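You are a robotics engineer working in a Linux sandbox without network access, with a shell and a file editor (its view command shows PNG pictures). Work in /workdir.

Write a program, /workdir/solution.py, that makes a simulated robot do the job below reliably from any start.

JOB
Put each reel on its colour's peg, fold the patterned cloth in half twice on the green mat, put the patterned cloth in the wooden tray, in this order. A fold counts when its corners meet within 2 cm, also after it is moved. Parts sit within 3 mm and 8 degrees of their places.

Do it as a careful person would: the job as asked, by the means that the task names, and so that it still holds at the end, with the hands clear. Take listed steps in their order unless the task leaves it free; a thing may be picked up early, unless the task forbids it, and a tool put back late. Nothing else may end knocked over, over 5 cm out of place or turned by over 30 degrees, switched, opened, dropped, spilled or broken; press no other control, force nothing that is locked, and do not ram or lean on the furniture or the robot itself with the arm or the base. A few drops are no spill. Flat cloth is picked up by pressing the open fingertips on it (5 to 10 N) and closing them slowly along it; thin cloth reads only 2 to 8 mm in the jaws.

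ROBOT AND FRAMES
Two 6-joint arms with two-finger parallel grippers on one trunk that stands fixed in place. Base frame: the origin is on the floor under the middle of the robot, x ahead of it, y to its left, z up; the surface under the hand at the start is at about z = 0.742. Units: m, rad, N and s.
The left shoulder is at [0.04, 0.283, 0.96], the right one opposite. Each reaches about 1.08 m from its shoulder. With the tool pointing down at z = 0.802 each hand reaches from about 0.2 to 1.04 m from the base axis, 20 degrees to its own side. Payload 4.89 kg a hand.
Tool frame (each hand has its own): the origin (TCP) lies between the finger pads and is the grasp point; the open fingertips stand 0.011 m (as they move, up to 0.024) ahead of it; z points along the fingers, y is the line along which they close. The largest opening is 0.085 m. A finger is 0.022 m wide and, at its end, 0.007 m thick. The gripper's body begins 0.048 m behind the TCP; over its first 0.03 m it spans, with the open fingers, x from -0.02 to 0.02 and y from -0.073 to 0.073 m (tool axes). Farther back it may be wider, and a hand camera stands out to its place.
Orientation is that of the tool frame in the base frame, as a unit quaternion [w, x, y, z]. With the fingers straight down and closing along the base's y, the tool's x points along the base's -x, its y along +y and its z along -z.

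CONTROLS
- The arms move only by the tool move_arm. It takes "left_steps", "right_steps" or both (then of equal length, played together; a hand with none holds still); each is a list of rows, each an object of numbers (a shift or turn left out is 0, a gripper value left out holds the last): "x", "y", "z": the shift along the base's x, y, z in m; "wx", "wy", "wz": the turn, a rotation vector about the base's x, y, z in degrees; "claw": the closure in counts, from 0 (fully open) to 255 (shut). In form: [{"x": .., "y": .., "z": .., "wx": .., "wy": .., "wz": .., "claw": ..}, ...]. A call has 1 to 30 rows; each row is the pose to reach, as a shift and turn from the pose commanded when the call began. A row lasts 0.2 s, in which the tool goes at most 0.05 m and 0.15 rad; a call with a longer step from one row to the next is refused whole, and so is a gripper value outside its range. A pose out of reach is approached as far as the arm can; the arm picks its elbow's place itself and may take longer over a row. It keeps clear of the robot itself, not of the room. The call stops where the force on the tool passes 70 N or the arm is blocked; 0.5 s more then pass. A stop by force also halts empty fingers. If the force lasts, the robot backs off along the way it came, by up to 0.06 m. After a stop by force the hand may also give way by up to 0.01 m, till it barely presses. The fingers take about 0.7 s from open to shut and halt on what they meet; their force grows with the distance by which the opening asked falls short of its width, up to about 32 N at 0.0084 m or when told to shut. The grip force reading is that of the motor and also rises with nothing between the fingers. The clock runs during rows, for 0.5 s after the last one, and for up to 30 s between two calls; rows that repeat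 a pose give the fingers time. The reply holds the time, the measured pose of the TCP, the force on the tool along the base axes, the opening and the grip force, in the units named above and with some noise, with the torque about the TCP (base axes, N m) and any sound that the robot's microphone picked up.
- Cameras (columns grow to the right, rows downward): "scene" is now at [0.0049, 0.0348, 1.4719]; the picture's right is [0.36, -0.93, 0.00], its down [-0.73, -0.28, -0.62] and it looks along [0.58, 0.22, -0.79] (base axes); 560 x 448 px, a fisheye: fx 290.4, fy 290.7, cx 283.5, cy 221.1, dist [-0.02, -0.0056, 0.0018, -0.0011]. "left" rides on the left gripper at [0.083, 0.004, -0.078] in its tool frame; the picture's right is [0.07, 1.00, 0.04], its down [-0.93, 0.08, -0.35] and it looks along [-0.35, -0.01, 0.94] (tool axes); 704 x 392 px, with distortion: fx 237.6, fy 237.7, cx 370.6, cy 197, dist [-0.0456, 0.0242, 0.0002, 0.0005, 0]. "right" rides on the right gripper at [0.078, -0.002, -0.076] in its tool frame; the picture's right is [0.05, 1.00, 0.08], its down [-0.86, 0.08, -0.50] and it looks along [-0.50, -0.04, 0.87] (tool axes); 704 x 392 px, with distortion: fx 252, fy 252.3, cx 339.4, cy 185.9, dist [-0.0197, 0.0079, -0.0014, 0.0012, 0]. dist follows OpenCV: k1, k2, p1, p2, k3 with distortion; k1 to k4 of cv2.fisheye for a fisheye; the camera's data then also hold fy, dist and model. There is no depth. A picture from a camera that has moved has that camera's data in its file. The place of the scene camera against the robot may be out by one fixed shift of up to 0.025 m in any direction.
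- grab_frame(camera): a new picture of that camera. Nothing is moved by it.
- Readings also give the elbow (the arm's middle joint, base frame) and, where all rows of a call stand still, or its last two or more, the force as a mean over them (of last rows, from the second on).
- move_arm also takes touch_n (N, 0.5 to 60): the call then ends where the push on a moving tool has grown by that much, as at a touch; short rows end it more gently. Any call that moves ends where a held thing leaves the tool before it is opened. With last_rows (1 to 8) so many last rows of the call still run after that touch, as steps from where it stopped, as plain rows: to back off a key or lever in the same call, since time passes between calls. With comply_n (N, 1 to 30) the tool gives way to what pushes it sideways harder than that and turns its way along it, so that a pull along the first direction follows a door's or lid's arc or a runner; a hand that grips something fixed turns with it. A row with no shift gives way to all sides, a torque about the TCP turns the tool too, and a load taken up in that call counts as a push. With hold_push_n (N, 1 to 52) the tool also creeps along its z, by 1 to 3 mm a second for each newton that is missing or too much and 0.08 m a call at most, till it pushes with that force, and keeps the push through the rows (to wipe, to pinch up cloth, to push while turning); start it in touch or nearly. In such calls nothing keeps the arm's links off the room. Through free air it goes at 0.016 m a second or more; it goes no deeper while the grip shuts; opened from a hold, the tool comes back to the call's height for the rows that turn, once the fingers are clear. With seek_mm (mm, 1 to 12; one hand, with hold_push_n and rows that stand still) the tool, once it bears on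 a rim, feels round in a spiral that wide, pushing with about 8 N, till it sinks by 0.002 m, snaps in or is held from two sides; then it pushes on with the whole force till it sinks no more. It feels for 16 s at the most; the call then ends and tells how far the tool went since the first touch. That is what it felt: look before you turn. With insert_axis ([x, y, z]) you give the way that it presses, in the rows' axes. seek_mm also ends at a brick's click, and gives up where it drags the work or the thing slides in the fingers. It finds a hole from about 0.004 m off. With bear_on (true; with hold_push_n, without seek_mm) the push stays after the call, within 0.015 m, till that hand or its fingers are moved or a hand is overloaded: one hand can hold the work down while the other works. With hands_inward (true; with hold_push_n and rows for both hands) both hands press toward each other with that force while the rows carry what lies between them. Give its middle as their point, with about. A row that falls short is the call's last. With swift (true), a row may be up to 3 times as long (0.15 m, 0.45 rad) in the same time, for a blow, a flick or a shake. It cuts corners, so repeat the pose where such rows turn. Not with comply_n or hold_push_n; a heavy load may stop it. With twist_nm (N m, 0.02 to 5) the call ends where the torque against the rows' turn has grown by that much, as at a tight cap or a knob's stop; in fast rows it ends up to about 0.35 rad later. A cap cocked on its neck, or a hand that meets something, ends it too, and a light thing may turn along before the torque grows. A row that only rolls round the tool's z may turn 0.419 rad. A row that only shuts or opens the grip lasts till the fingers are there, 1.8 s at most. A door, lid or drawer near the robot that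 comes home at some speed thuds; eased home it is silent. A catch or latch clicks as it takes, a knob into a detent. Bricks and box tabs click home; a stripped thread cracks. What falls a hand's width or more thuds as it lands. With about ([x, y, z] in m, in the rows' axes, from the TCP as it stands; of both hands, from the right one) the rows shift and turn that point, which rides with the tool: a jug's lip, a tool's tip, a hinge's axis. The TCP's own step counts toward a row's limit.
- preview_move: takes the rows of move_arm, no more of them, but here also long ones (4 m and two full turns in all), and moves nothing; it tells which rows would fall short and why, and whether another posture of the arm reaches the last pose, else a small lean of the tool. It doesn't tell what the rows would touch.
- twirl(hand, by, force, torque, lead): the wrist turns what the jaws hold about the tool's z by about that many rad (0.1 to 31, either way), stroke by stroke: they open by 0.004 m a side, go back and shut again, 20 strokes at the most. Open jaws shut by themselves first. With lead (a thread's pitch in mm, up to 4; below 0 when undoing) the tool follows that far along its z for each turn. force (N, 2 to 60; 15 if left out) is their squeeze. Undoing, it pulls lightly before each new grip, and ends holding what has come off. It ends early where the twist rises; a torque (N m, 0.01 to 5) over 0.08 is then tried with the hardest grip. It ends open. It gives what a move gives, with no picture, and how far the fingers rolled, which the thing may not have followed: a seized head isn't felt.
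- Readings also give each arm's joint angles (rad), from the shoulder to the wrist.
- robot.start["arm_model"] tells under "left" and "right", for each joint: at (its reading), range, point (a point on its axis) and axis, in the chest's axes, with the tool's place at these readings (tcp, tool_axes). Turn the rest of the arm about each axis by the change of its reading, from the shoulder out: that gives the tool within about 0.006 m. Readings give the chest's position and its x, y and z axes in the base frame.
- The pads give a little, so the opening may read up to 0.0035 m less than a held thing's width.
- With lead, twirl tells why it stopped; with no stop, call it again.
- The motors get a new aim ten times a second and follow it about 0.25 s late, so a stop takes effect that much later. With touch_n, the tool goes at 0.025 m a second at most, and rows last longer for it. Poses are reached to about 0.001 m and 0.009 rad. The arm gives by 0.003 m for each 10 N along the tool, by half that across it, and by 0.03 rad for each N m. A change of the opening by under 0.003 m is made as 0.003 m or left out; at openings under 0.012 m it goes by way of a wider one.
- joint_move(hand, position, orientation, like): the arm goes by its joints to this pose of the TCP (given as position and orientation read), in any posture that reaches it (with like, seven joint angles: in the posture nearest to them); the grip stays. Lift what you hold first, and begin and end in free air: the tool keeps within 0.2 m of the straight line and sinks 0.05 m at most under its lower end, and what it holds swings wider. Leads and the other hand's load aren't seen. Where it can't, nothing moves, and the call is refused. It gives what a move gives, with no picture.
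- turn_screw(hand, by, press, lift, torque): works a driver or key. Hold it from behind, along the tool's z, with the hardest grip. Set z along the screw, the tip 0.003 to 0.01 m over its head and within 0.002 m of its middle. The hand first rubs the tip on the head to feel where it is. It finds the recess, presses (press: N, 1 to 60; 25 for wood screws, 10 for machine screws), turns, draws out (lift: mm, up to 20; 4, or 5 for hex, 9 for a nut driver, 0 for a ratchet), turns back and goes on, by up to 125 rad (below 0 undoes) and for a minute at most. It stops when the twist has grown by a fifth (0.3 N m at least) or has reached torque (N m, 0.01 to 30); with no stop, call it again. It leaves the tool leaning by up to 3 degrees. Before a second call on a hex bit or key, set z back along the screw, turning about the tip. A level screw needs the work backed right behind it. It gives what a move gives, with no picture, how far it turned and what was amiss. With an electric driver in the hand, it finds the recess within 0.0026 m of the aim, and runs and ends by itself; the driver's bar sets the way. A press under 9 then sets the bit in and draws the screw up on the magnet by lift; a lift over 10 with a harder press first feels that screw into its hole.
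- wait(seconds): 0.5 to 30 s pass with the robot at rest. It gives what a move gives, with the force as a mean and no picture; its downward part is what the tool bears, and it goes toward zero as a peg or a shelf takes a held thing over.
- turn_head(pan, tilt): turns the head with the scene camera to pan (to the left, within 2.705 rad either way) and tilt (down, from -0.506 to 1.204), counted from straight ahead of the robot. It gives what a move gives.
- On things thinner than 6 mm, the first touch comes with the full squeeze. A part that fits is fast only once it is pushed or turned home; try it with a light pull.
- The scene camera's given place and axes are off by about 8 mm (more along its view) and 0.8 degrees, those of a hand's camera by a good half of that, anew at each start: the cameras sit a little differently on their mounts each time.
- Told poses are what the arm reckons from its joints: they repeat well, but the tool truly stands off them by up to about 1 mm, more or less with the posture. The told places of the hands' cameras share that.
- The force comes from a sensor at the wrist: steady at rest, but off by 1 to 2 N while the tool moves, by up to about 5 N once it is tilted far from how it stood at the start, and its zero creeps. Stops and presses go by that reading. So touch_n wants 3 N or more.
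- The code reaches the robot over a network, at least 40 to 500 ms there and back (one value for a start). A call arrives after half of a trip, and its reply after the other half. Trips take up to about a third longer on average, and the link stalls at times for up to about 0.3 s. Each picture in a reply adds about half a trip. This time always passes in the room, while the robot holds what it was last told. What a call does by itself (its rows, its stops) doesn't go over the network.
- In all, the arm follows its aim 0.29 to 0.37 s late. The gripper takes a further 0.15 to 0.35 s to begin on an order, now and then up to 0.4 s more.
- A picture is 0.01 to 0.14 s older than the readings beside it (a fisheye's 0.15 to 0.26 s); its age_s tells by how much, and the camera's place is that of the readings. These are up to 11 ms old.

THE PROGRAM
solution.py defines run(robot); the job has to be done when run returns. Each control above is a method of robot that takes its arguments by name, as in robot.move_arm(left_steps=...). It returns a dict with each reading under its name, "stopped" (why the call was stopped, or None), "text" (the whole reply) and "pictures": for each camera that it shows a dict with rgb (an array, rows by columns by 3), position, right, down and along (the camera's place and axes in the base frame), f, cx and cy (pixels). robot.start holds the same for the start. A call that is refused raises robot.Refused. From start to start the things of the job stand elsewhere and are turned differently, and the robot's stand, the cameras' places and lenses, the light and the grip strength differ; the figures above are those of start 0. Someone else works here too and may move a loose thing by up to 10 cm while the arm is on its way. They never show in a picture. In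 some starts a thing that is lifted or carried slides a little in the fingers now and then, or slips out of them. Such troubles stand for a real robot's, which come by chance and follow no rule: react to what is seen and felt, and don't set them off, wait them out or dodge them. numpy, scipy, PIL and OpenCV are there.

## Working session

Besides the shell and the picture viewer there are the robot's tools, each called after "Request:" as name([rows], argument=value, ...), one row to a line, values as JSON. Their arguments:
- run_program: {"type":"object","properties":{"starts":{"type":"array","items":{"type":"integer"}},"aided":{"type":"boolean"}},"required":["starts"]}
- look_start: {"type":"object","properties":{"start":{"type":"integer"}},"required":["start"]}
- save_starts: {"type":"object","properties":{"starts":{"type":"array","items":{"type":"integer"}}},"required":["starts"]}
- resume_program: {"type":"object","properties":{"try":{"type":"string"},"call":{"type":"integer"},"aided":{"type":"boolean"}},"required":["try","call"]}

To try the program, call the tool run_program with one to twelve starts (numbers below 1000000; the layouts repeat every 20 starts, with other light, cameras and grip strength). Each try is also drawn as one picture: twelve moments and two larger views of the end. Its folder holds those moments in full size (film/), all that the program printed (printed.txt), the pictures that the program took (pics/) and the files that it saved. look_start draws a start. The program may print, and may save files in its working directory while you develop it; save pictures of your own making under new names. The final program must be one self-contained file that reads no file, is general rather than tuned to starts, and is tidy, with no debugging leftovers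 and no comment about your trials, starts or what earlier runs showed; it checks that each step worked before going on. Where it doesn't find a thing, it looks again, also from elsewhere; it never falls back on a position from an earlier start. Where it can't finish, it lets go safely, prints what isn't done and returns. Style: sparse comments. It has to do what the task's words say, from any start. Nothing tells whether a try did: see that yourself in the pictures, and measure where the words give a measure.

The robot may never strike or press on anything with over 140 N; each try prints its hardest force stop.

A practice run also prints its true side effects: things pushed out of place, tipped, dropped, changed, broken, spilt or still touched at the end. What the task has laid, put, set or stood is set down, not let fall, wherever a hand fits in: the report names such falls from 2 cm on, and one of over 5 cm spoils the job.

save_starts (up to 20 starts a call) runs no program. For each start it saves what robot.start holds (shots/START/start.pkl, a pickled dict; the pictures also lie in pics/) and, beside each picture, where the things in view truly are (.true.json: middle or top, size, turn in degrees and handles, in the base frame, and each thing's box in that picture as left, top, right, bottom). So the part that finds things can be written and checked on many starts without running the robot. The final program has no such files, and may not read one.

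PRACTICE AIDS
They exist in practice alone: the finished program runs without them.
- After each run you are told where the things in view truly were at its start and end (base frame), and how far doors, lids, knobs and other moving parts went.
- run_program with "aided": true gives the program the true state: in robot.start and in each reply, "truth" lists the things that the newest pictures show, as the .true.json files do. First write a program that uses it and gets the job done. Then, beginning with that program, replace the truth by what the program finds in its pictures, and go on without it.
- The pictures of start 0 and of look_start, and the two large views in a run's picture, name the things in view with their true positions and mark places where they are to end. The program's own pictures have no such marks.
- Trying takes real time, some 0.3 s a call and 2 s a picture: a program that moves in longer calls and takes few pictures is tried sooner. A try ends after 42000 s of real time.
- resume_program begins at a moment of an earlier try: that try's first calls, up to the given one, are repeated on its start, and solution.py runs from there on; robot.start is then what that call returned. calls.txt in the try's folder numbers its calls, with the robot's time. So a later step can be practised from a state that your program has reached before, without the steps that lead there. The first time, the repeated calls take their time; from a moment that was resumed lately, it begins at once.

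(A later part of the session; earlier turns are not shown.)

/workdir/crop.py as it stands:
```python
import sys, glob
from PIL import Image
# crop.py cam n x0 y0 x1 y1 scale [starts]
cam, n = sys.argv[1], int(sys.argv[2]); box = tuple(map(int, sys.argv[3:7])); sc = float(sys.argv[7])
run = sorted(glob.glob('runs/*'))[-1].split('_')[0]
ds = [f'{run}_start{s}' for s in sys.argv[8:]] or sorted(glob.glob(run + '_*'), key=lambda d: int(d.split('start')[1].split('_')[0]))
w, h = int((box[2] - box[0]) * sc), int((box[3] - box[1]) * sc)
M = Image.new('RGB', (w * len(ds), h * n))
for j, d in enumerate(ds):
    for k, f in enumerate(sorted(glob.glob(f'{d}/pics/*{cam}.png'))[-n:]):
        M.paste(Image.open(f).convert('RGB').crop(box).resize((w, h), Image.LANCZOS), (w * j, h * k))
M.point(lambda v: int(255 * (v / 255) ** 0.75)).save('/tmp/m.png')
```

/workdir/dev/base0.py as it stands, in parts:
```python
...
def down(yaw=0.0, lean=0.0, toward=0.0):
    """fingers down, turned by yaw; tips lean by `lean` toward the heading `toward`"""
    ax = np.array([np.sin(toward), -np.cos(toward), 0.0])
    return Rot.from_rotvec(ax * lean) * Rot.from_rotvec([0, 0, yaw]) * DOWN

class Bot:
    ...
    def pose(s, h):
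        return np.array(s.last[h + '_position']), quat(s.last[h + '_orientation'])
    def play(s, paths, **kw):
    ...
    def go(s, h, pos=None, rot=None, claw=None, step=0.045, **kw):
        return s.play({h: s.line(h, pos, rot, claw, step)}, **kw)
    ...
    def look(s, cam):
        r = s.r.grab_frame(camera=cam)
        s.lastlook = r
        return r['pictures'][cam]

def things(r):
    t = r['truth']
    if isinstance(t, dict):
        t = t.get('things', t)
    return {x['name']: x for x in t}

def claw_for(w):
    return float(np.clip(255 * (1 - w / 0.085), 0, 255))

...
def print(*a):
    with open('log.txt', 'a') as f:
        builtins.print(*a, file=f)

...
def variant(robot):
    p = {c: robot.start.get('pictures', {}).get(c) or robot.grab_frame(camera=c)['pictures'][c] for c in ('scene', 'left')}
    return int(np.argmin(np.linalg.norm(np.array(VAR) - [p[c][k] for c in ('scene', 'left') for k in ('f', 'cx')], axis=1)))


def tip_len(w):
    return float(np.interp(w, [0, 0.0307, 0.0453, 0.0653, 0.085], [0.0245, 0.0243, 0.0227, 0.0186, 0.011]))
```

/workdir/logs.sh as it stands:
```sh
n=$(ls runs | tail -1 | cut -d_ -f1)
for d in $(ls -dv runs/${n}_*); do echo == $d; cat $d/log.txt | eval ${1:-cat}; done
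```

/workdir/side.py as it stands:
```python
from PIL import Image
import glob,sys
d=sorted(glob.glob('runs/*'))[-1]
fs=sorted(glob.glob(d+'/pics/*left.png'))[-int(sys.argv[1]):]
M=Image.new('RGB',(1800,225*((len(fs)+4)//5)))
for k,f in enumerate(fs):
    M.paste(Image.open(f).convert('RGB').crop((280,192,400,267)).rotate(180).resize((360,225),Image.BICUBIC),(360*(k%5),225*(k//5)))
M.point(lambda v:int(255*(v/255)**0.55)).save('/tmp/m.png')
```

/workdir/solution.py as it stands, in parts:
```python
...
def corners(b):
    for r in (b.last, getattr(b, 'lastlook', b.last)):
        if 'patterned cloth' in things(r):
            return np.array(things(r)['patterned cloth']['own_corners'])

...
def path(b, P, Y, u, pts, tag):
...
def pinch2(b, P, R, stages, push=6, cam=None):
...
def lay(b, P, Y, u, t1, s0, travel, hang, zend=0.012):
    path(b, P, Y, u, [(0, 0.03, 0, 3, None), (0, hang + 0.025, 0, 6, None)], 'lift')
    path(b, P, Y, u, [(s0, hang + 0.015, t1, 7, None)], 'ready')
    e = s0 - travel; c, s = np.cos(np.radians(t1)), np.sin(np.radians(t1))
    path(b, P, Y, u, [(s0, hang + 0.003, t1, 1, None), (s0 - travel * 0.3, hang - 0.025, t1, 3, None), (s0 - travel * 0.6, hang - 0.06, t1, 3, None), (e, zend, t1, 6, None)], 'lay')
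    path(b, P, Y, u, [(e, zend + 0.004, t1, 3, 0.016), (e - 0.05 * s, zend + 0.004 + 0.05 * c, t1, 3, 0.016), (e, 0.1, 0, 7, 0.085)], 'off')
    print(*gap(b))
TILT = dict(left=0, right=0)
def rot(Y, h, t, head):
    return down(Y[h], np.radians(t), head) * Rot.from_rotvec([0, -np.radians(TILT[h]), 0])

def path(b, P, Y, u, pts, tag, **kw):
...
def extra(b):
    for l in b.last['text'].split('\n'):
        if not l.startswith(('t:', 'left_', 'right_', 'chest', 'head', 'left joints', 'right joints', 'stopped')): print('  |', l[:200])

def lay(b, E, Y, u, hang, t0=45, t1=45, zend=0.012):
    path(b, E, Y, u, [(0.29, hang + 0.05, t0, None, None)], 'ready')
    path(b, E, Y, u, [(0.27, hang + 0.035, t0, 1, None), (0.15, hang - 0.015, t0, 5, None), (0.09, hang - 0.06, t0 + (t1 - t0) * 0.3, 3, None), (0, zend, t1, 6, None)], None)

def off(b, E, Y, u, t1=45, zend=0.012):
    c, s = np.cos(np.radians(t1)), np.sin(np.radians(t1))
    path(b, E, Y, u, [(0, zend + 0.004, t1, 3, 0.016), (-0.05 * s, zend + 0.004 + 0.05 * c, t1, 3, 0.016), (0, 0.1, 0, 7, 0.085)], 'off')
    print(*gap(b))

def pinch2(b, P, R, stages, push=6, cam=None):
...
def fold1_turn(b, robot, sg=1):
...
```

```bash
cd /workdir && bash logs.sh "tail -n +5 | grep -v ready"; python3 crop.py left 4 255 130 455 330 1.5
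```

```text
== runs/018_start11
f1 [1, 1] [1, 0] f2 [359, -20] [359, -21] max 360
pinch 86.4 op 0.0852 0.0024 [[810 93 743] [487 91 743] [486 91 742] [810 91 742]] 0.43 0.778  
left 101.0 op 0.0024 0.0024 [[775 125 742] [517 118 743] [511 117 742] [778 119 742]] 0.39 0.777  
lift 103.4 op 0.0024 0.0024 [[671 121 814] [643 107 796] [646 104 787] [671 112 809]] 0.08 0.965  
off 112.4 op 0.0852 0.0848 [[677 123 743] [690 106 742] [701 101 743] [681 114 743]] 0.25 0.773  
f1 [-4, 9] [-11, 5] f2 [-13, 17] [-20, 13] max 32
== runs/018_start31
f1 [2, -1] [3, 2] f2 [359, -19] [360, -16] max 362
pinch 92.8 op 0.0852 0.002 [[812 92 743] [493 98 742] [491 96 742] [811 92 742]] 0.43 0.777  
left 99.2 op 0.0016 0.002 [[797 100 743] [507 108 742] [504 105 742] [797 99 742]] 0.4 0.799  
lift 101.6 op 0.0016 0.002 [[669 105 788] [635 96 783] [641 73 768] [669 103 785]] 0.08 0.966  
off 110.7 op 0.0852 0.0852 [[704 102 743] [704 93 742] [717 85 742] [705 100 742]] 0.26 0.771  
f1 [-1, 2] [-13, 8] f2 [0, 9] [-12, 15] max 21
== runs/018_start51
f1 [2, -3] [3, 2] f2 [359, -19] [360, -14] max 362
pinch 70.1 op 0.0853 0.002 [[814 87 742] [487 85 743] [484 83 742] [812 90 742]] 0.43 0.778  
left 77.9 op 0.002 0.002 [[781 98 742] [517 91 742] [515 90 742] [778 99 742]] 0.35 0.826  
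lift 80.9 op 0.002 0.002 [[662 99 784] [632 83 779] [644 64 761] [641 98 783]] 0.08 0.964  
off 92.0 op 0.0853 0.0853 [[704 102 743] [702 86 742] [725 67 742] [704 102 742]] 0.26 0.765  
f1 [0, 0] [-23, 19] f2 [2, 16] [-21, 35] max 40
== runs/018_start71
f1 [-1, 4] [-1, -2] f2 [359, -20] [359, -26] max 360
pinch 91.9 op 0.0852 0.0015 [[806 96 743] [502 110 742] [503 111 742] [809 89 742]] 0.42 0.783  
left 97.8 op 0.0015 0.0015 [[784 112 742] [509 111 743] [502 111 742] [806 91 742]] 0.41 0.801  
lift 100.2 op 0.0015 0.0015 [[660 106 789] [651 102 786] [579 26 742] [711 -42 742]] 0.12 0.966  
off 109.2 op 0.0852 0.0852 [[699 108 742] [696 89 742] [729 47 742] [705 -65 742]] 0.28 0.796  
f1 [-6, 173] [-33, 42] f2 [3, 19] [-24, -112] max 173
== runs/018_start91
f1 [1, 2] [1, 0] f2 [359, -20] [359, -22] max 360
pinch 69.9 op 0.0847 0.002 [[819 85 743] [487 89 743] [484 89 742] [819 84 742]] 0.44 0.773  
left 81.9 op 0.002 0.002 [[799 92 742] [514 102 743] [499 93 742] [802 86 742]] 0.4 0.807  
lift 85.0 op 0.002 0.002 [[671 92 780] [644 81 777] [641 46 747] [671 79 768]] 0.07 0.966  
off 95.5 op 0.0847 0.0851 [[712 93 742] [710 82 742] [742 47 742] [723 77 742]] 0.27 0.773  
f1 [-11, 16] [-32, 35] f2 [2, 11] [-19, 30] max 54
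== runs/018_start111
f1 [-2, 6] [-2, -1] f2 [359, -22] [359, -29] max 362
pinch 95.2 op 0.0851 0.0019 [[807 100 743] [507 121 742] [511 124 742] [809 94 742]] 0.42 0.773  
left 101.8 op 0.0016 0.0019 [[770 115 743] [536 119 742] [541 122 742] [773 107 742]] 0.34 0.83  
lift 104.2 op 0.0016 0.0019 [[679 119 797] [629 114 793] [627 100 786] [671 104 785]] 0.09 0.968  
off 113.2 op 0.0851 0.0851 [[695 115 742] [698 104 742] [710 74 752] [708 94 745]] 0.26 0.769  
f1 [-13, 21] [-12, 30] f2 [-3, 11] [-2, 20] max 44
```

View /tmp/m.png

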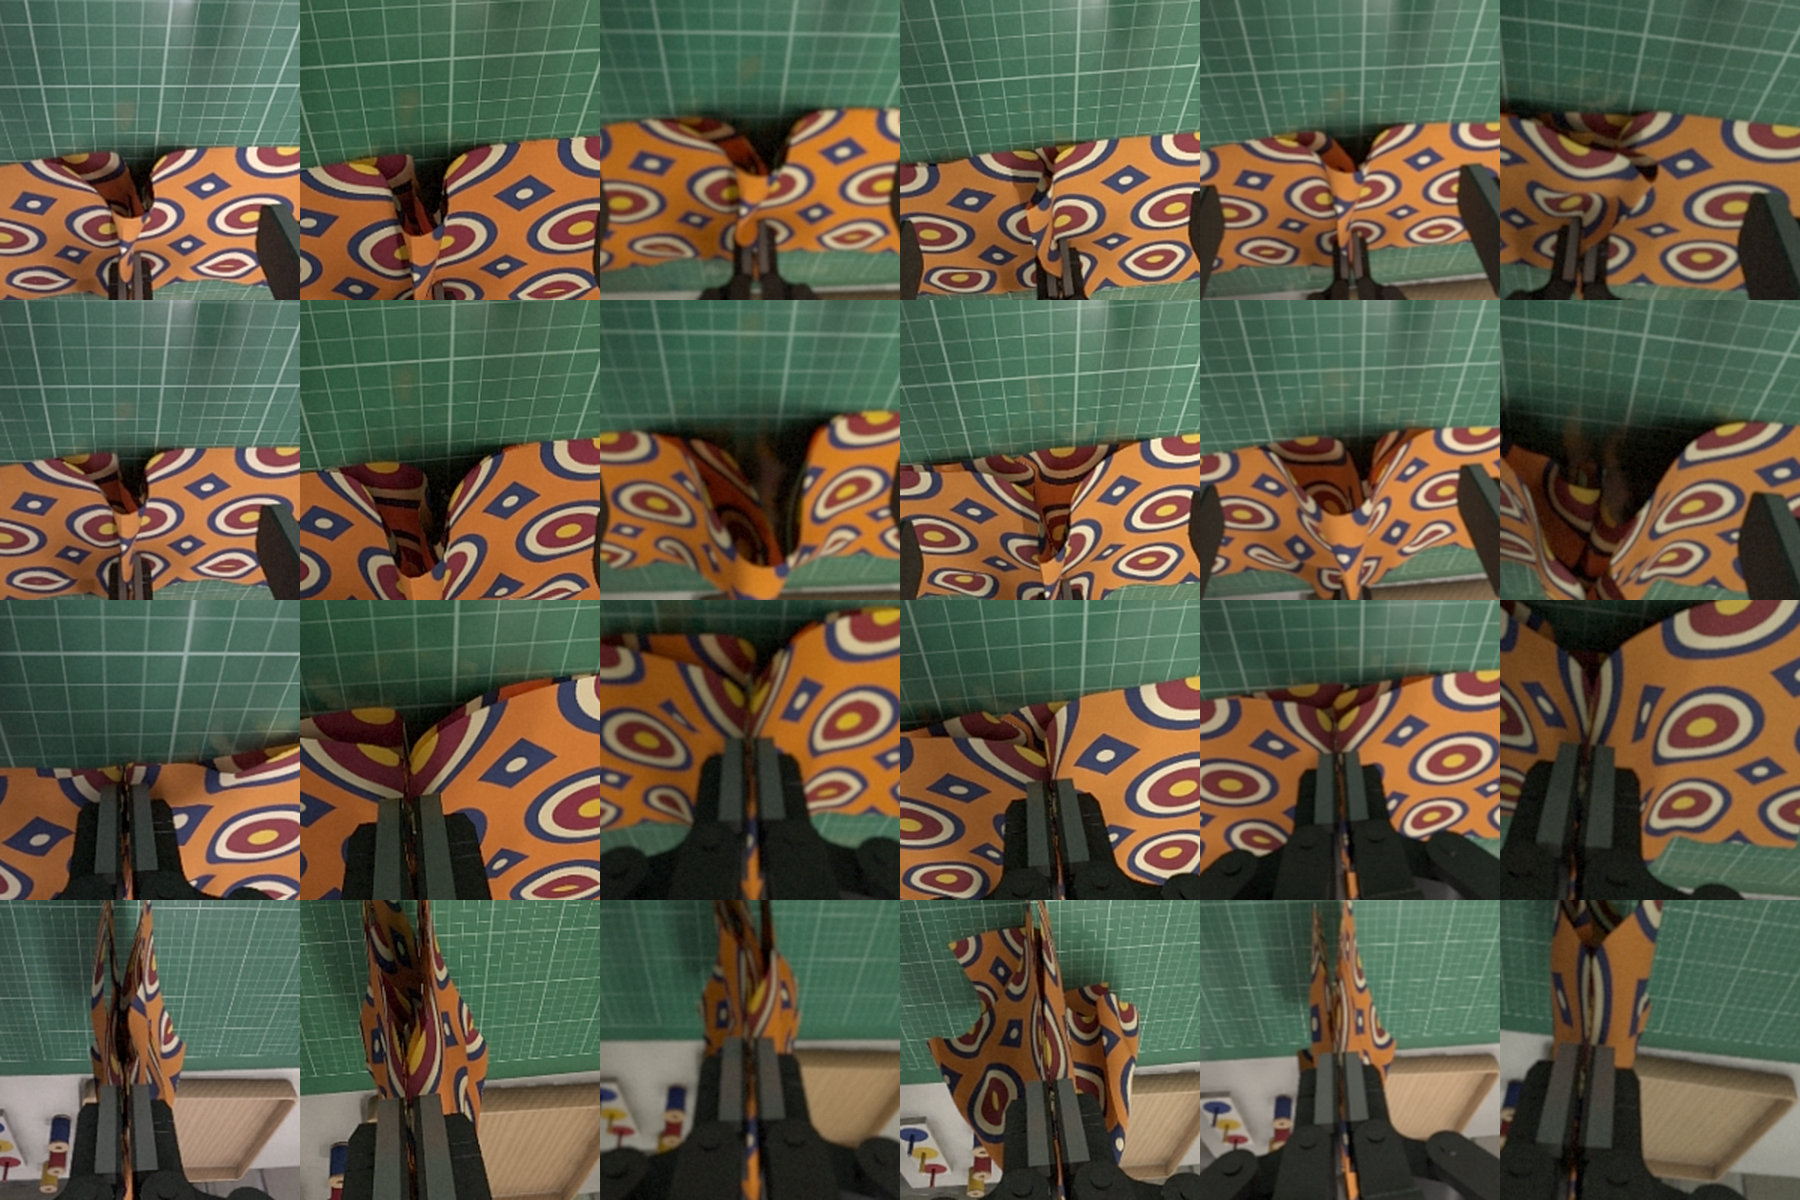

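```bash
cd /workdir && cat > dev/e17.py <<'E'

def letgo(b, hs):
    b.play({h: [(b.pose(h)[0] + Z * 0.006, b.cmd[h][1], None)] * 2 + [(b.pose(h)[0] + Z * 0.006, b.cmd[h][1], claw_for(0.04))] + [(b.pose(h)[0] + Z * 0.05, b.cmd[h][1], None)] for h in hs})

def run(robot):
    b = Bot(robot)
    k = variant(robot)
    c, u, v, yaw = fold1_turn(b, robot)
    Y = dict(left=yaw - np.pi / 2, right=yaw + np.pi / 2)
    P = dict(left=c + v * 0.064, right=c - v * 0.042)
    TILT.update(left=8, right=0)
    R = {h: rot(Y, h, 0, 0) for h in P}
    path(b, dict(left=P['left'] + v * 0.05), Y, u, [(0, 0.05, 0, None, 0.085)], None)
    one = lambda h: (dict([(h, P[h])]), R)
    def recentre():
        b.look('left')
        C = corners(b); P['left'] = C.mean(0) - v * 0.02; P['left'][2] = c[2]; P['left'] += v * (0.064 - (P['left'] - c) @ v); print('shift', round(1000 * (P['left'] - c) @ u))
    if k % 3 == 0:
        pinch2(b, *one('right'), [(0.038, 0.006)]); letgo(b, ['right']); recentre()
        pinch2(b, P, R, [(0.045, 0)]); hang = 0.145
    elif k % 3 == 1:
        pinch2(b, *one('right'), [(0.036, 0.012), (0.04, 0)]); recentre()
        pinch2(b, *one('left'), [(0.05, 0)]); hang = 0.145
    else:
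        pinch2(b, *one('right'), [(0.036, 0.012), (0.04, 0.012)]); letgo(b, ['right']); recentre()
        pinch2(b, P, R, [(0.055, 0)]); hang = 0.135
    b.look('left')
    path(b, P, Y, u, [(0, 0.03, 0, 3, None), (0, hang + 0.05, 0, 6, None)], 'lift')
    b.look('left')
    E = {h: P[h] - u * 0.1 for h in P}
    lay(b, E, Y, u, hang, 30, 45, 0.014); off(b, E, Y, u, 45, 0.014)
E
cat dev/base0.py dev/lib[1234].py dev/e17.py > solution.py
```

```text
(no output)
```

Request:
run_program(starts=[11,31,51,71,91,111], aided=true)

```text
start 11: the program ran to its end; ended at 117 s after 35 calls; force stops 0; side effects: none; picture: runs/019_start11/film.png
truly, at the start (base frame, m): blue thread reel middle [0.537, -0.279, 0.761], turned 87.0 degrees; yellow thread reel middle [0.49, -0.426, 0.761], turned 171.0 degrees; red thread reel middle [0.517, -0.359, 0.761], turned -63.0 degrees; patterned cloth middle [0.656, 0.022, 0.743], its own corners [[0.828, -0.165, 0.742], [0.845, 0.191, 0.742], [0.485, 0.209, 0.742], [0.469, -0.15, 0.742]], 100% lying open; green mat top [0.664, 0.051, 0.742], turned 85.0 degrees; order tray top [0.7, -0.332, 0.745], turned -99.0 degrees; reel holder middle [0.437, -0.323, 0.761], turned -95.0 degrees; wooden tray middle [0.7, -0.332, 0.756], turned -99.0 degrees
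truly, at the end (base frame, m): blue thread reel middle [0.537, -0.279, 0.761], turned 87.0 degrees; yellow thread reel middle [0.49, -0.426, 0.761], turned 171.0 degrees; red thread reel middle [0.517, -0.359, 0.761], turned -63.0 degrees; patterned cloth middle [0.61, 0.019, 0.746], its own corners [[0.704, 0.097, 0.742], [0.696, 0.095, 0.742], [0.718, 0.073, 0.742], [0.717, 0.074, 0.742]], 25% lying open; green mat top [0.664, 0.051, 0.742], turned 85.0 degrees; order tray top [0.7, -0.332, 0.745], turned -99.0 degrees; reel holder middle [0.437, -0.323, 0.761], turned -95.0 degrees; wooden tray middle [0.7, -0.332, 0.756], turned -99.0 degrees

start 31: the program ran to its end; ended at 113 s after 35 calls; force stops 0; side effects: none; picture: runs/019_start31/film.png
truly, at the start (base frame, m): blue thread reel middle [0.537, -0.279, 0.761], turned 87.0 degrees; yellow thread reel middle [0.49, -0.426, 0.761], turned 171.0 degrees; red thread reel middle [0.517, -0.359, 0.761], turned -63.0 degrees; patterned cloth middle [0.656, 0.022, 0.743], its own corners [[0.828, -0.165, 0.742], [0.845, 0.191, 0.742], [0.485, 0.209, 0.742], [0.469, -0.15, 0.742]], 100% lying open; green mat top [0.664, 0.051, 0.742], turned 85.0 degrees; order tray top [0.7, -0.332, 0.745], turned -99.0 degrees; reel holder middle [0.437, -0.323, 0.761], turned -95.0 degrees; wooden tray middle [0.7, -0.332, 0.756], turned -99.0 degrees
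truly, at the end (base frame, m): blue thread reel middle [0.537, -0.279, 0.761], turned 87.0 degrees; yellow thread reel middle [0.49, -0.426, 0.761], turned 171.0 degrees; red thread reel middle [0.517, -0.359, 0.761], turned -63.0 degrees; patterned cloth middle [0.601, 0.028, 0.745], its own corners [[0.683, 0.117, 0.742], [0.687, 0.104, 0.742], [0.695, 0.1, 0.743], [0.677, 0.119, 0.742]], 25% lying open; green mat top [0.664, 0.051, 0.742], turned 85.0 degrees; order tray top [0.7, -0.332, 0.745], turned -99.0 degrees; reel holder middle [0.437, -0.323, 0.761], turned -95.0 degrees; wooden tray middle [0.7, -0.332, 0.756], turned -99.0 degrees

start 51: the program ran to its end; ended at 96 s after 37 calls; force stops 0; side effects: none; picture: runs/019_start51/film.png
truly, at the start (base frame, m): blue thread reel middle [0.537, -0.279, 0.761], turned 87.0 degrees; yellow thread reel middle [0.49, -0.426, 0.761], turned 171.0 degrees; red thread reel middle [0.517, -0.359, 0.761], turned -63.0 degrees; patterned cloth middle [0.656, 0.022, 0.743], its own corners [[0.828, -0.165, 0.742], [0.845, 0.191, 0.742], [0.485, 0.209, 0.742], [0.469, -0.15, 0.742]], 100% lying open; green mat top [0.664, 0.051, 0.742], turned 85.0 degrees; order tray top [0.7, -0.332, 0.745], turned -99.0 degrees; reel holder middle [0.437, -0.323, 0.761], turned -95.0 degrees; wooden tray middle [0.7, -0.332, 0.756], turned -99.0 degrees
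truly, at the end (base frame, m): blue thread reel middle [0.537, -0.279, 0.761], turned 87.0 degrees; yellow thread reel middle [0.49, -0.426, 0.761], turned 171.0 degrees; red thread reel middle [0.517, -0.359, 0.761], turned -63.0 degrees; patterned cloth middle [0.599, 0.028, 0.744], its own corners [[0.688, 0.107, 0.743], [0.685, 0.106, 0.742], [0.692, 0.101, 0.743], [0.687, 0.105, 0.743]], 23% lying open; green mat top [0.664, 0.051, 0.742], turned 85.0 degrees; order tray top [0.7, -0.332, 0.745], turned -99.0 degrees; reel holder middle [0.437, -0.323, 0.761], turned -95.0 degrees; wooden tray middle [0.7, -0.332, 0.756], turned -99.0 degrees

start 71: the program ran to its end; ended at 122 s after 35 calls; force stops 0; side effects: none; picture: runs/019_start71/film.png
truly, at the start (base frame, m): blue thread reel middle [0.537, -0.279, 0.761], turned 87.0 degrees; yellow thread reel middle [0.49, -0.426, 0.761], turned 171.0 degrees; red thread reel middle [0.517, -0.359, 0.761], turned -63.0 degrees; patterned cloth middle [0.656, 0.022, 0.743], its own corners [[0.828, -0.165, 0.742], [0.845, 0.191, 0.742], [0.485, 0.209, 0.742], [0.469, -0.15, 0.742]], 100% lying open; green mat top [0.664, 0.051, 0.742], turned 85.0 degrees; order tray top [0.7, -0.332, 0.745], turned -99.0 degrees; wooden tray middle [0.7, -0.332, 0.756], turned -99.0 degrees; reel holder middle [0.437, -0.323, 0.761], turned -95.0 degrees
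truly, at the end (base frame, m): blue thread reel middle [0.537, -0.279, 0.761], turned 87.0 degrees; yellow thread reel middle [0.49, -0.426, 0.761], turned 171.0 degrees; red thread reel middle [0.517, -0.359, 0.761], turned -63.0 degrees; patterned cloth middle [0.604, 0.024, 0.745], its own corners [[0.699, 0.105, 0.743], [0.691, 0.098, 0.742], [0.696, 0.098, 0.743], [0.7, 0.099, 0.743]], 24% lying open; green mat top [0.664, 0.051, 0.742], turned 85.0 degrees; order tray top [0.7, -0.332, 0.745], turned -99.0 degrees; reel holder middle [0.437, -0.323, 0.761], turned -95.0 degrees; wooden tray middle [0.7, -0.332, 0.756], turned -99.0 degrees

start 91: the program ran to its end; ended at 103 s after 35 calls; force stops 0; side effects: none; picture: runs/019_start91/film.png
truly, at the start (base frame, m): blue thread reel middle [0.537, -0.279, 0.761], turned 87.0 degrees; yellow thread reel middle [0.49, -0.426, 0.761], turned 171.0 degrees; red thread reel middle [0.517, -0.359, 0.761], turned -63.0 degrees; patterned cloth middle [0.656, 0.022, 0.743], its own corners [[0.828, -0.165, 0.742], [0.845, 0.191, 0.742], [0.485, 0.209, 0.742], [0.469, -0.15, 0.742]], 100% lying open; green mat top [0.664, 0.051, 0.742], turned 85.0 degrees; order tray top [0.7, -0.332, 0.745], turned -99.0 degrees; reel holder middle [0.437, -0.323, 0.761], turned -95.0 degrees; wooden tray middle [0.7, -0.332, 0.756], turned -99.0 degrees
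truly, at the end (base frame, m): blue thread reel middle [0.537, -0.279, 0.761], turned 87.0 degrees; yellow thread reel middle [0.49, -0.426, 0.761], turned 171.0 degrees; red thread reel middle [0.517, -0.359, 0.761], turned -63.0 degrees; patterned cloth middle [0.602, 0.034, 0.747], its own corners [[0.68, 0.131, 0.743], [0.678, 0.119, 0.742], [0.69, 0.112, 0.743], [0.68, 0.124, 0.743]], 25% lying open; green mat top [0.664, 0.051, 0.742], turned 85.0 degrees; order tray top [0.7, -0.332, 0.745], turned -99.0 degrees; reel holder middle [0.437, -0.323, 0.761], turned -95.0 degrees; wooden tray middle [0.7, -0.332, 0.756], turned -99.0 degrees

start 111: the program ran to its end; ended at 137 s after 37 calls; force stops 0; side effects: none; picture: runs/019_start111/film.png
truly, at the start (base frame, m): blue thread reel middle [0.537, -0.279, 0.761], turned 87.0 degrees; yellow thread reel middle [0.49, -0.426, 0.761], turned 171.0 degrees; red thread reel middle [0.517, -0.359, 0.761], turned -63.0 degrees; patterned cloth middle [0.656, 0.022, 0.743], its own corners [[0.828, -0.165, 0.742], [0.845, 0.191, 0.742], [0.485, 0.209, 0.742], [0.469, -0.15, 0.742]], 100% lying open; green mat top [0.664, 0.051, 0.742], turned 85.0 degrees; order tray top [0.7, -0.332, 0.745], turned -99.0 degrees; reel holder middle [0.437, -0.323, 0.761], turned -95.0 degrees; wooden tray middle [0.7, -0.332, 0.756], turned -99.0 degrees
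truly, at the end (base frame, m): blue thread reel middle [0.537, -0.279, 0.761], turned 87.0 degrees; yellow thread reel middle [0.49, -0.426, 0.761], turned 171.0 degrees; red thread reel middle [0.517, -0.359, 0.761], turned -63.0 degrees; patterned cloth middle [0.596, 0.022, 0.745], its own corners [[0.694, 0.098, 0.744], [0.694, 0.083, 0.742], [0.694, 0.086, 0.743], [0.697, 0.088, 0.743]], 25% lying open; green mat top [0.664, 0.051, 0.742], turned 85.0 degrees; order tray top [0.7, -0.332, 0.745], turned -99.0 degrees; reel holder middle [0.437, -0.323, 0.761], turned -95.0 degrees; wooden tray middle [0.7, -0.332, 0.756], turned -99.0 degrees
```

```bash
cd /workdir && bash logs.sh "tail -n +5 | grep -vE 'ready|off'"; python3 crop.py left 3 255 130 455 330 1.5
```

```text
== runs/019_start11
f1 [0, 3] [0, 2] f2 [359, -20] [359, -21] max 359
pinch 79.3 op 0.0848 0.0043 [[823 95 743] [480 101 742] [479 99 742] [823 91 742]] 0.47 0.771  
shift -4
pinch 105.2 op 0.0019 0.0024 [[805 94 742] [499 99 742] [498 98 742] [805 89 742]] 0.41 0.766  
lift 107.8 op 0.0019 0.0024 [[665 96 781] [629 95 782] [638 83 774] [654 81 773]] 0.07 0.957  
f1 [-13, 23] [-22, 22] f2 [8, 2] [-1, 1] max 31
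== runs/019_start31
f1 [3, -1] [3, 3] f2 [359, -26] [359, -22] max 362
pinch 92.6 op 0.0852 0.0016 [[815 88 742] [491 90 742] [488 88 742] [814 89 742]] 0.43 0.778  
shift -4
pinch 101.4 op 0.002 0.0016 [[787 115 743] [518 117 743] [517 117 742] [778 117 742]] 0.39 0.774  
lift 104.0 op 0.002 0.0016 [[668 113 802] [636 102 796] [650 100 791] [666 113 808]] 0.06 0.966  
f1 [6, -2] [-8, 4] f2 [-4, 13] [-18, 19] max 26
== runs/019_start51
f1 [2, 0] [3, 2] f2 [358, -27] [359, -25] max 361
pinch 62.3 op 0.0853 0.0112 [[819 91 742] [496 116 742] [493 114 742] [816 92 742]] 0.45 0.78  
shift 0
pinch 82.1 op 0.002 0.002 [[792 98 743] [525 117 742] [524 117 742] [788 99 742]] 0.37 0.772  
lift 85.2 op 0.002 0.002 [[682 107 793] [635 111 792] [650 106 786] [672 107 793]] 0.07 0.953  
f1 [1, 2] [-7, 5] f2 [3, 1] [-5, 4] max 8
== runs/019_start71
f1 [-1, 4] [-1, -2] f2 [359, -20] [359, -26] max 360
pinch 85.2 op 0.0852 0.0053 [[818 97 742] [482 104 742] [483 106 742] [819 93 742]] 0.46 0.774  
shift -4
pinch 110.9 op 0.002 0.0024 [[802 99 743] [505 106 742] [507 109 742] [801 95 742]] 0.41 0.772  
lift 113.5 op 0.002 0.0024 [[664 105 787] [628 103 791] [642 103 786] [655 99 784]] 0.07 0.962  
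f1 [-1, 6] [-5, 0] f2 [8, 7] [4, 1] max 10
== runs/019_start91
f1 [2, 1] [2, 4] f2 [359, -23] [359, -20] max 361
pinch 69.4 op 0.0851 0.0024 [[816 95 743] [498 108 742] [496 104 742] [813 94 742]] 0.43 0.784  
shift -2
pinch 89.3 op 0.0024 0.0024 [[785 124 746] [531 131 742] [527 128 742] [781 120 742]] 0.39 0.781  
lift 92.7 op 0.0024 0.0024 [[677 123 808] [625 122 809] [627 115 800] [662 119 807]] 0.08 0.97  
f1 [0, 7] [-12, 7] f2 [2, 12] [-10, 12] max 21
== runs/019_start111
f1 [-2, 6] [-2, -1] f2 [359, -22] [359, -29] max 362
pinch 98.9 op 0.0851 0.0109 [[820 88 742] [487 103 742] [489 105 742] [821 82 742]] 0.45 0.774  
shift 0
pinch 125.4 op 0.0024 0.0019 [[798 92 742] [512 103 742] [515 107 742] [797 86 742]] 0.38 0.783  
lift 128.0 op 0.0024 0.0019 [[671 100 785] [633 89 780] [655 91 781] [657 93 782]] 0.07 0.964  
f1 [-3, 10] [0, -3] f2 [0, 15] [3, 2] max 15
```

```bash
cd /workdir && cat > dev/e18.py <<'E'

def edge(b):
    b.look('scene'); t = things(b.lastlook)['patterned cloth']; print({k: t[k] for k in t if k not in ('name', 'box')})
    C = np.array(t['own_corners']); return C.mean(0)

def run(robot):
    b = Bot(robot)
    yaw = np.radians(-4); u = np.array([np.cos(yaw), np.sin(yaw), 0]); v = np.cross(Z, u)
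    Y = dict(right=yaw + np.pi / 2)
    b.go('left', b.cmd['left'][0] + v * 0.12)
    for t, w, push in ((50, 0.05, 0.04), (20, 0.045, 0.0), (0, 0.035, 0.0)):
        P = edge(b) - u * 0.177 - v * 0.085; P[2] = 0.742
        b.go('left', P + v * 0.1 + Z * 0.06, down(yaw - np.pi / 2, np.radians(50), yaw - np.pi / 2), 0); extra(b)
        c, s = np.cos(np.radians(t)), np.sin(np.radians(t))
        at = lambda d, w, n, z=0: (d + w / 2 * c + (0.0245 - tip_len(w)) * s, (w / 2 + 0.007) * s + z - (0.0245 - tip_len(w)) * c, t, n, w)
        Q = dict(right=P)
        path(b, Q, Y, u, [at(-0.012, w, None, 0.04), at(-0.012, w, 4, 0.0005)], None); b.look('left')
        path(b, Q, Y, u, [at(push - 0.004, w, 4)], None); b.look('left')
        path(b, Q, Y, u, [at(push + 0.004, w * 0.6, 3)], None); b.look('left')
        path(b, Q, Y, u, [at(push + 0.012, w * 0.3, 3)], None); b.look('left')
        path(b, Q, Y, u, [at(push + 0.02, 0, 5)], 'shut'); b.look('left')
        path(b, Q, Y, u, [(push, 0.06, 45, 7, None)], 'up'); b.look('left')
        path(b, Q, Y, u, [(0.02, 0.02, 45, 4, None)], None); b.look('left')
        path(b, Q, Y, u, [(0.02, 0.03, 45, 3, 0.04)], None); b.look('left')
        path(b, Q, Y, u, [(0.0, 0.03, 45, 3, 0.04)], None); b.look('left')
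        path(b, Q, Y, u, [(-0.04, 0.06, 45, 3, 0.04)], 'off'); b.look('left')
E
cat dev/base0.py dev/lib[1234].py dev/e18.py > solution.py; sed -i 's/crop((280,192,400,267))/crop(eval(sys.argv[2]))/' side.py
```

```text
(no output)
```

Request:
resume_program(try="019_start51", call=37, aided=true)

```text
start 51: the program ran to its end; ended at 176 s after 67 calls; force stops 0; side effects: none; picture: runs/020_start51/film.png
truly, at the start (base frame, m): blue thread reel middle [0.537, -0.279, 0.761], turned 87.0 degrees; yellow thread reel middle [0.49, -0.426, 0.761], turned 171.0 degrees; red thread reel middle [0.517, -0.359, 0.761], turned -63.0 degrees; patterned cloth middle [0.656, 0.022, 0.743], its own corners [[0.828, -0.165, 0.742], [0.845, 0.191, 0.742], [0.485, 0.209, 0.742], [0.469, -0.15, 0.742]], 100% lying open; green mat top [0.664, 0.051, 0.742], turned 85.0 degrees; order tray top [0.7, -0.332, 0.745], turned -99.0 degrees; reel holder middle [0.437, -0.323, 0.761], turned -95.0 degrees; wooden tray middle [0.7, -0.332, 0.756], turned -99.0 degrees
truly, at the end (base frame, m): blue thread reel middle [0.537, -0.279, 0.761], turned 87.0 degrees; yellow thread reel middle [0.49, -0.426, 0.761], turned 171.0 degrees; red thread reel middle [0.517, -0.359, 0.761], turned -63.0 degrees; patterned cloth middle [0.585, 0.03, 0.744], its own corners [[0.671, 0.112, 0.743], [0.671, 0.109, 0.742], [0.678, 0.103, 0.743], [0.673, 0.108, 0.743]], 23% lying open; green mat top [0.664, 0.051, 0.742], turned 85.0 degrees; order tray top [0.7, -0.332, 0.745], turned -99.0 degrees; reel holder middle [0.437, -0.323, 0.761], turned -95.0 degrees; teal t-shirt middle [0.693, 0.515, 0.766], its own corners (two of the hem, then the upper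 outer ends) [[0.71, 0.505, 0.741], [0.681, 0.566, 0.741], [0.663, 0.604, 0.745], [0.752, 0.436, 0.741]], the middle of its top edge [0.702, 0.629, 0.741], 24% lying open
```

```bash
cd /workdir && bash logs.sh; python3 side.py 30 "(270,160,462,280)"
```

```text
== runs/020_start51
{'centre': [0.599, 0.028, 0.744], 'corners': [[0.526, 0.118, 0.752], [0.521, -0.052, 0.748], [0.671, -0.066, 0.743], [0.688, 0.107, 0.743]], 'top_z': 0.763, 'own_corners': [[0.688, 0.107, 0.743], [0.685, 0.106, 0.742], [0.692, 0.101, 0.743], [0.687, 0.105, 0.743]], 'lies_open': 0.23}
shut 111.6 op 0.0853 0.0016 [[719 105 743] [717 103 742] [725 97 743] [719 102 743]] 0.23 0.764  
up 114.4 op 0.0853 0.0016 [[675 113 743] [674 110 742] [681 105 743] [676 109 743]] 0.2 0.804  
off 122.6 op 0.0853 0.0396 [[676 113 743] [674 110 742] [682 104 743] [676 109 743]] 0.23 0.761  
{'centre': [0.589, 0.03, 0.744], 'corners': [[0.512, 0.117, 0.744], [0.513, -0.051, 0.751], [0.664, -0.063, 0.742], [0.676, 0.113, 0.743]], 'top_z': 0.761, 'own_corners': [[0.676, 0.113, 0.743], [0.674, 0.11, 0.742], [0.682, 0.104, 0.743], [0.676, 0.109, 0.743]], 'lies_open': 0.23}
shut 137.0 op 0.0853 0.0 [[676 112 743] [675 110 742] [682 104 743] [677 109 743]] 0.23 0.761  
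up 139.8 op 0.0853 0.0 [[676 113 743] [675 110 742] [682 104 743] [677 109 743]] 0.23 0.761  
off 148.7 op 0.0853 0.04 [[676 113 743] [675 110 742] [682 104 743] [677 109 743]] 0.23 0.761  
{'centre': [0.59, 0.03, 0.744], 'corners': [[0.512, 0.117, 0.743], [0.513, -0.05, 0.751], [0.664, -0.063, 0.742], [0.676, 0.113, 0.743]], 'top_z': 0.761, 'own_corners': [[0.676, 0.113, 0.743], [0.675, 0.11, 0.742], [0.682, 0.104, 0.743], [0.677, 0.109, 0.743]], 'lies_open': 0.23}
shut 163.9 op 0.0853 0.0 [[672 112 743] [671 109 742] [679 103 743] [673 108 743]] 0.23 0.762  
up 166.7 op 0.0853 0.0 [[671 112 743] [671 109 742] [678 103 743] [673 108 743]] 0.23 0.762  
off 174.9 op 0.0853 0.04 [[671 112 743] [671 109 742] [678 103 743] [673 108 743]] 0.23 0.762  
```

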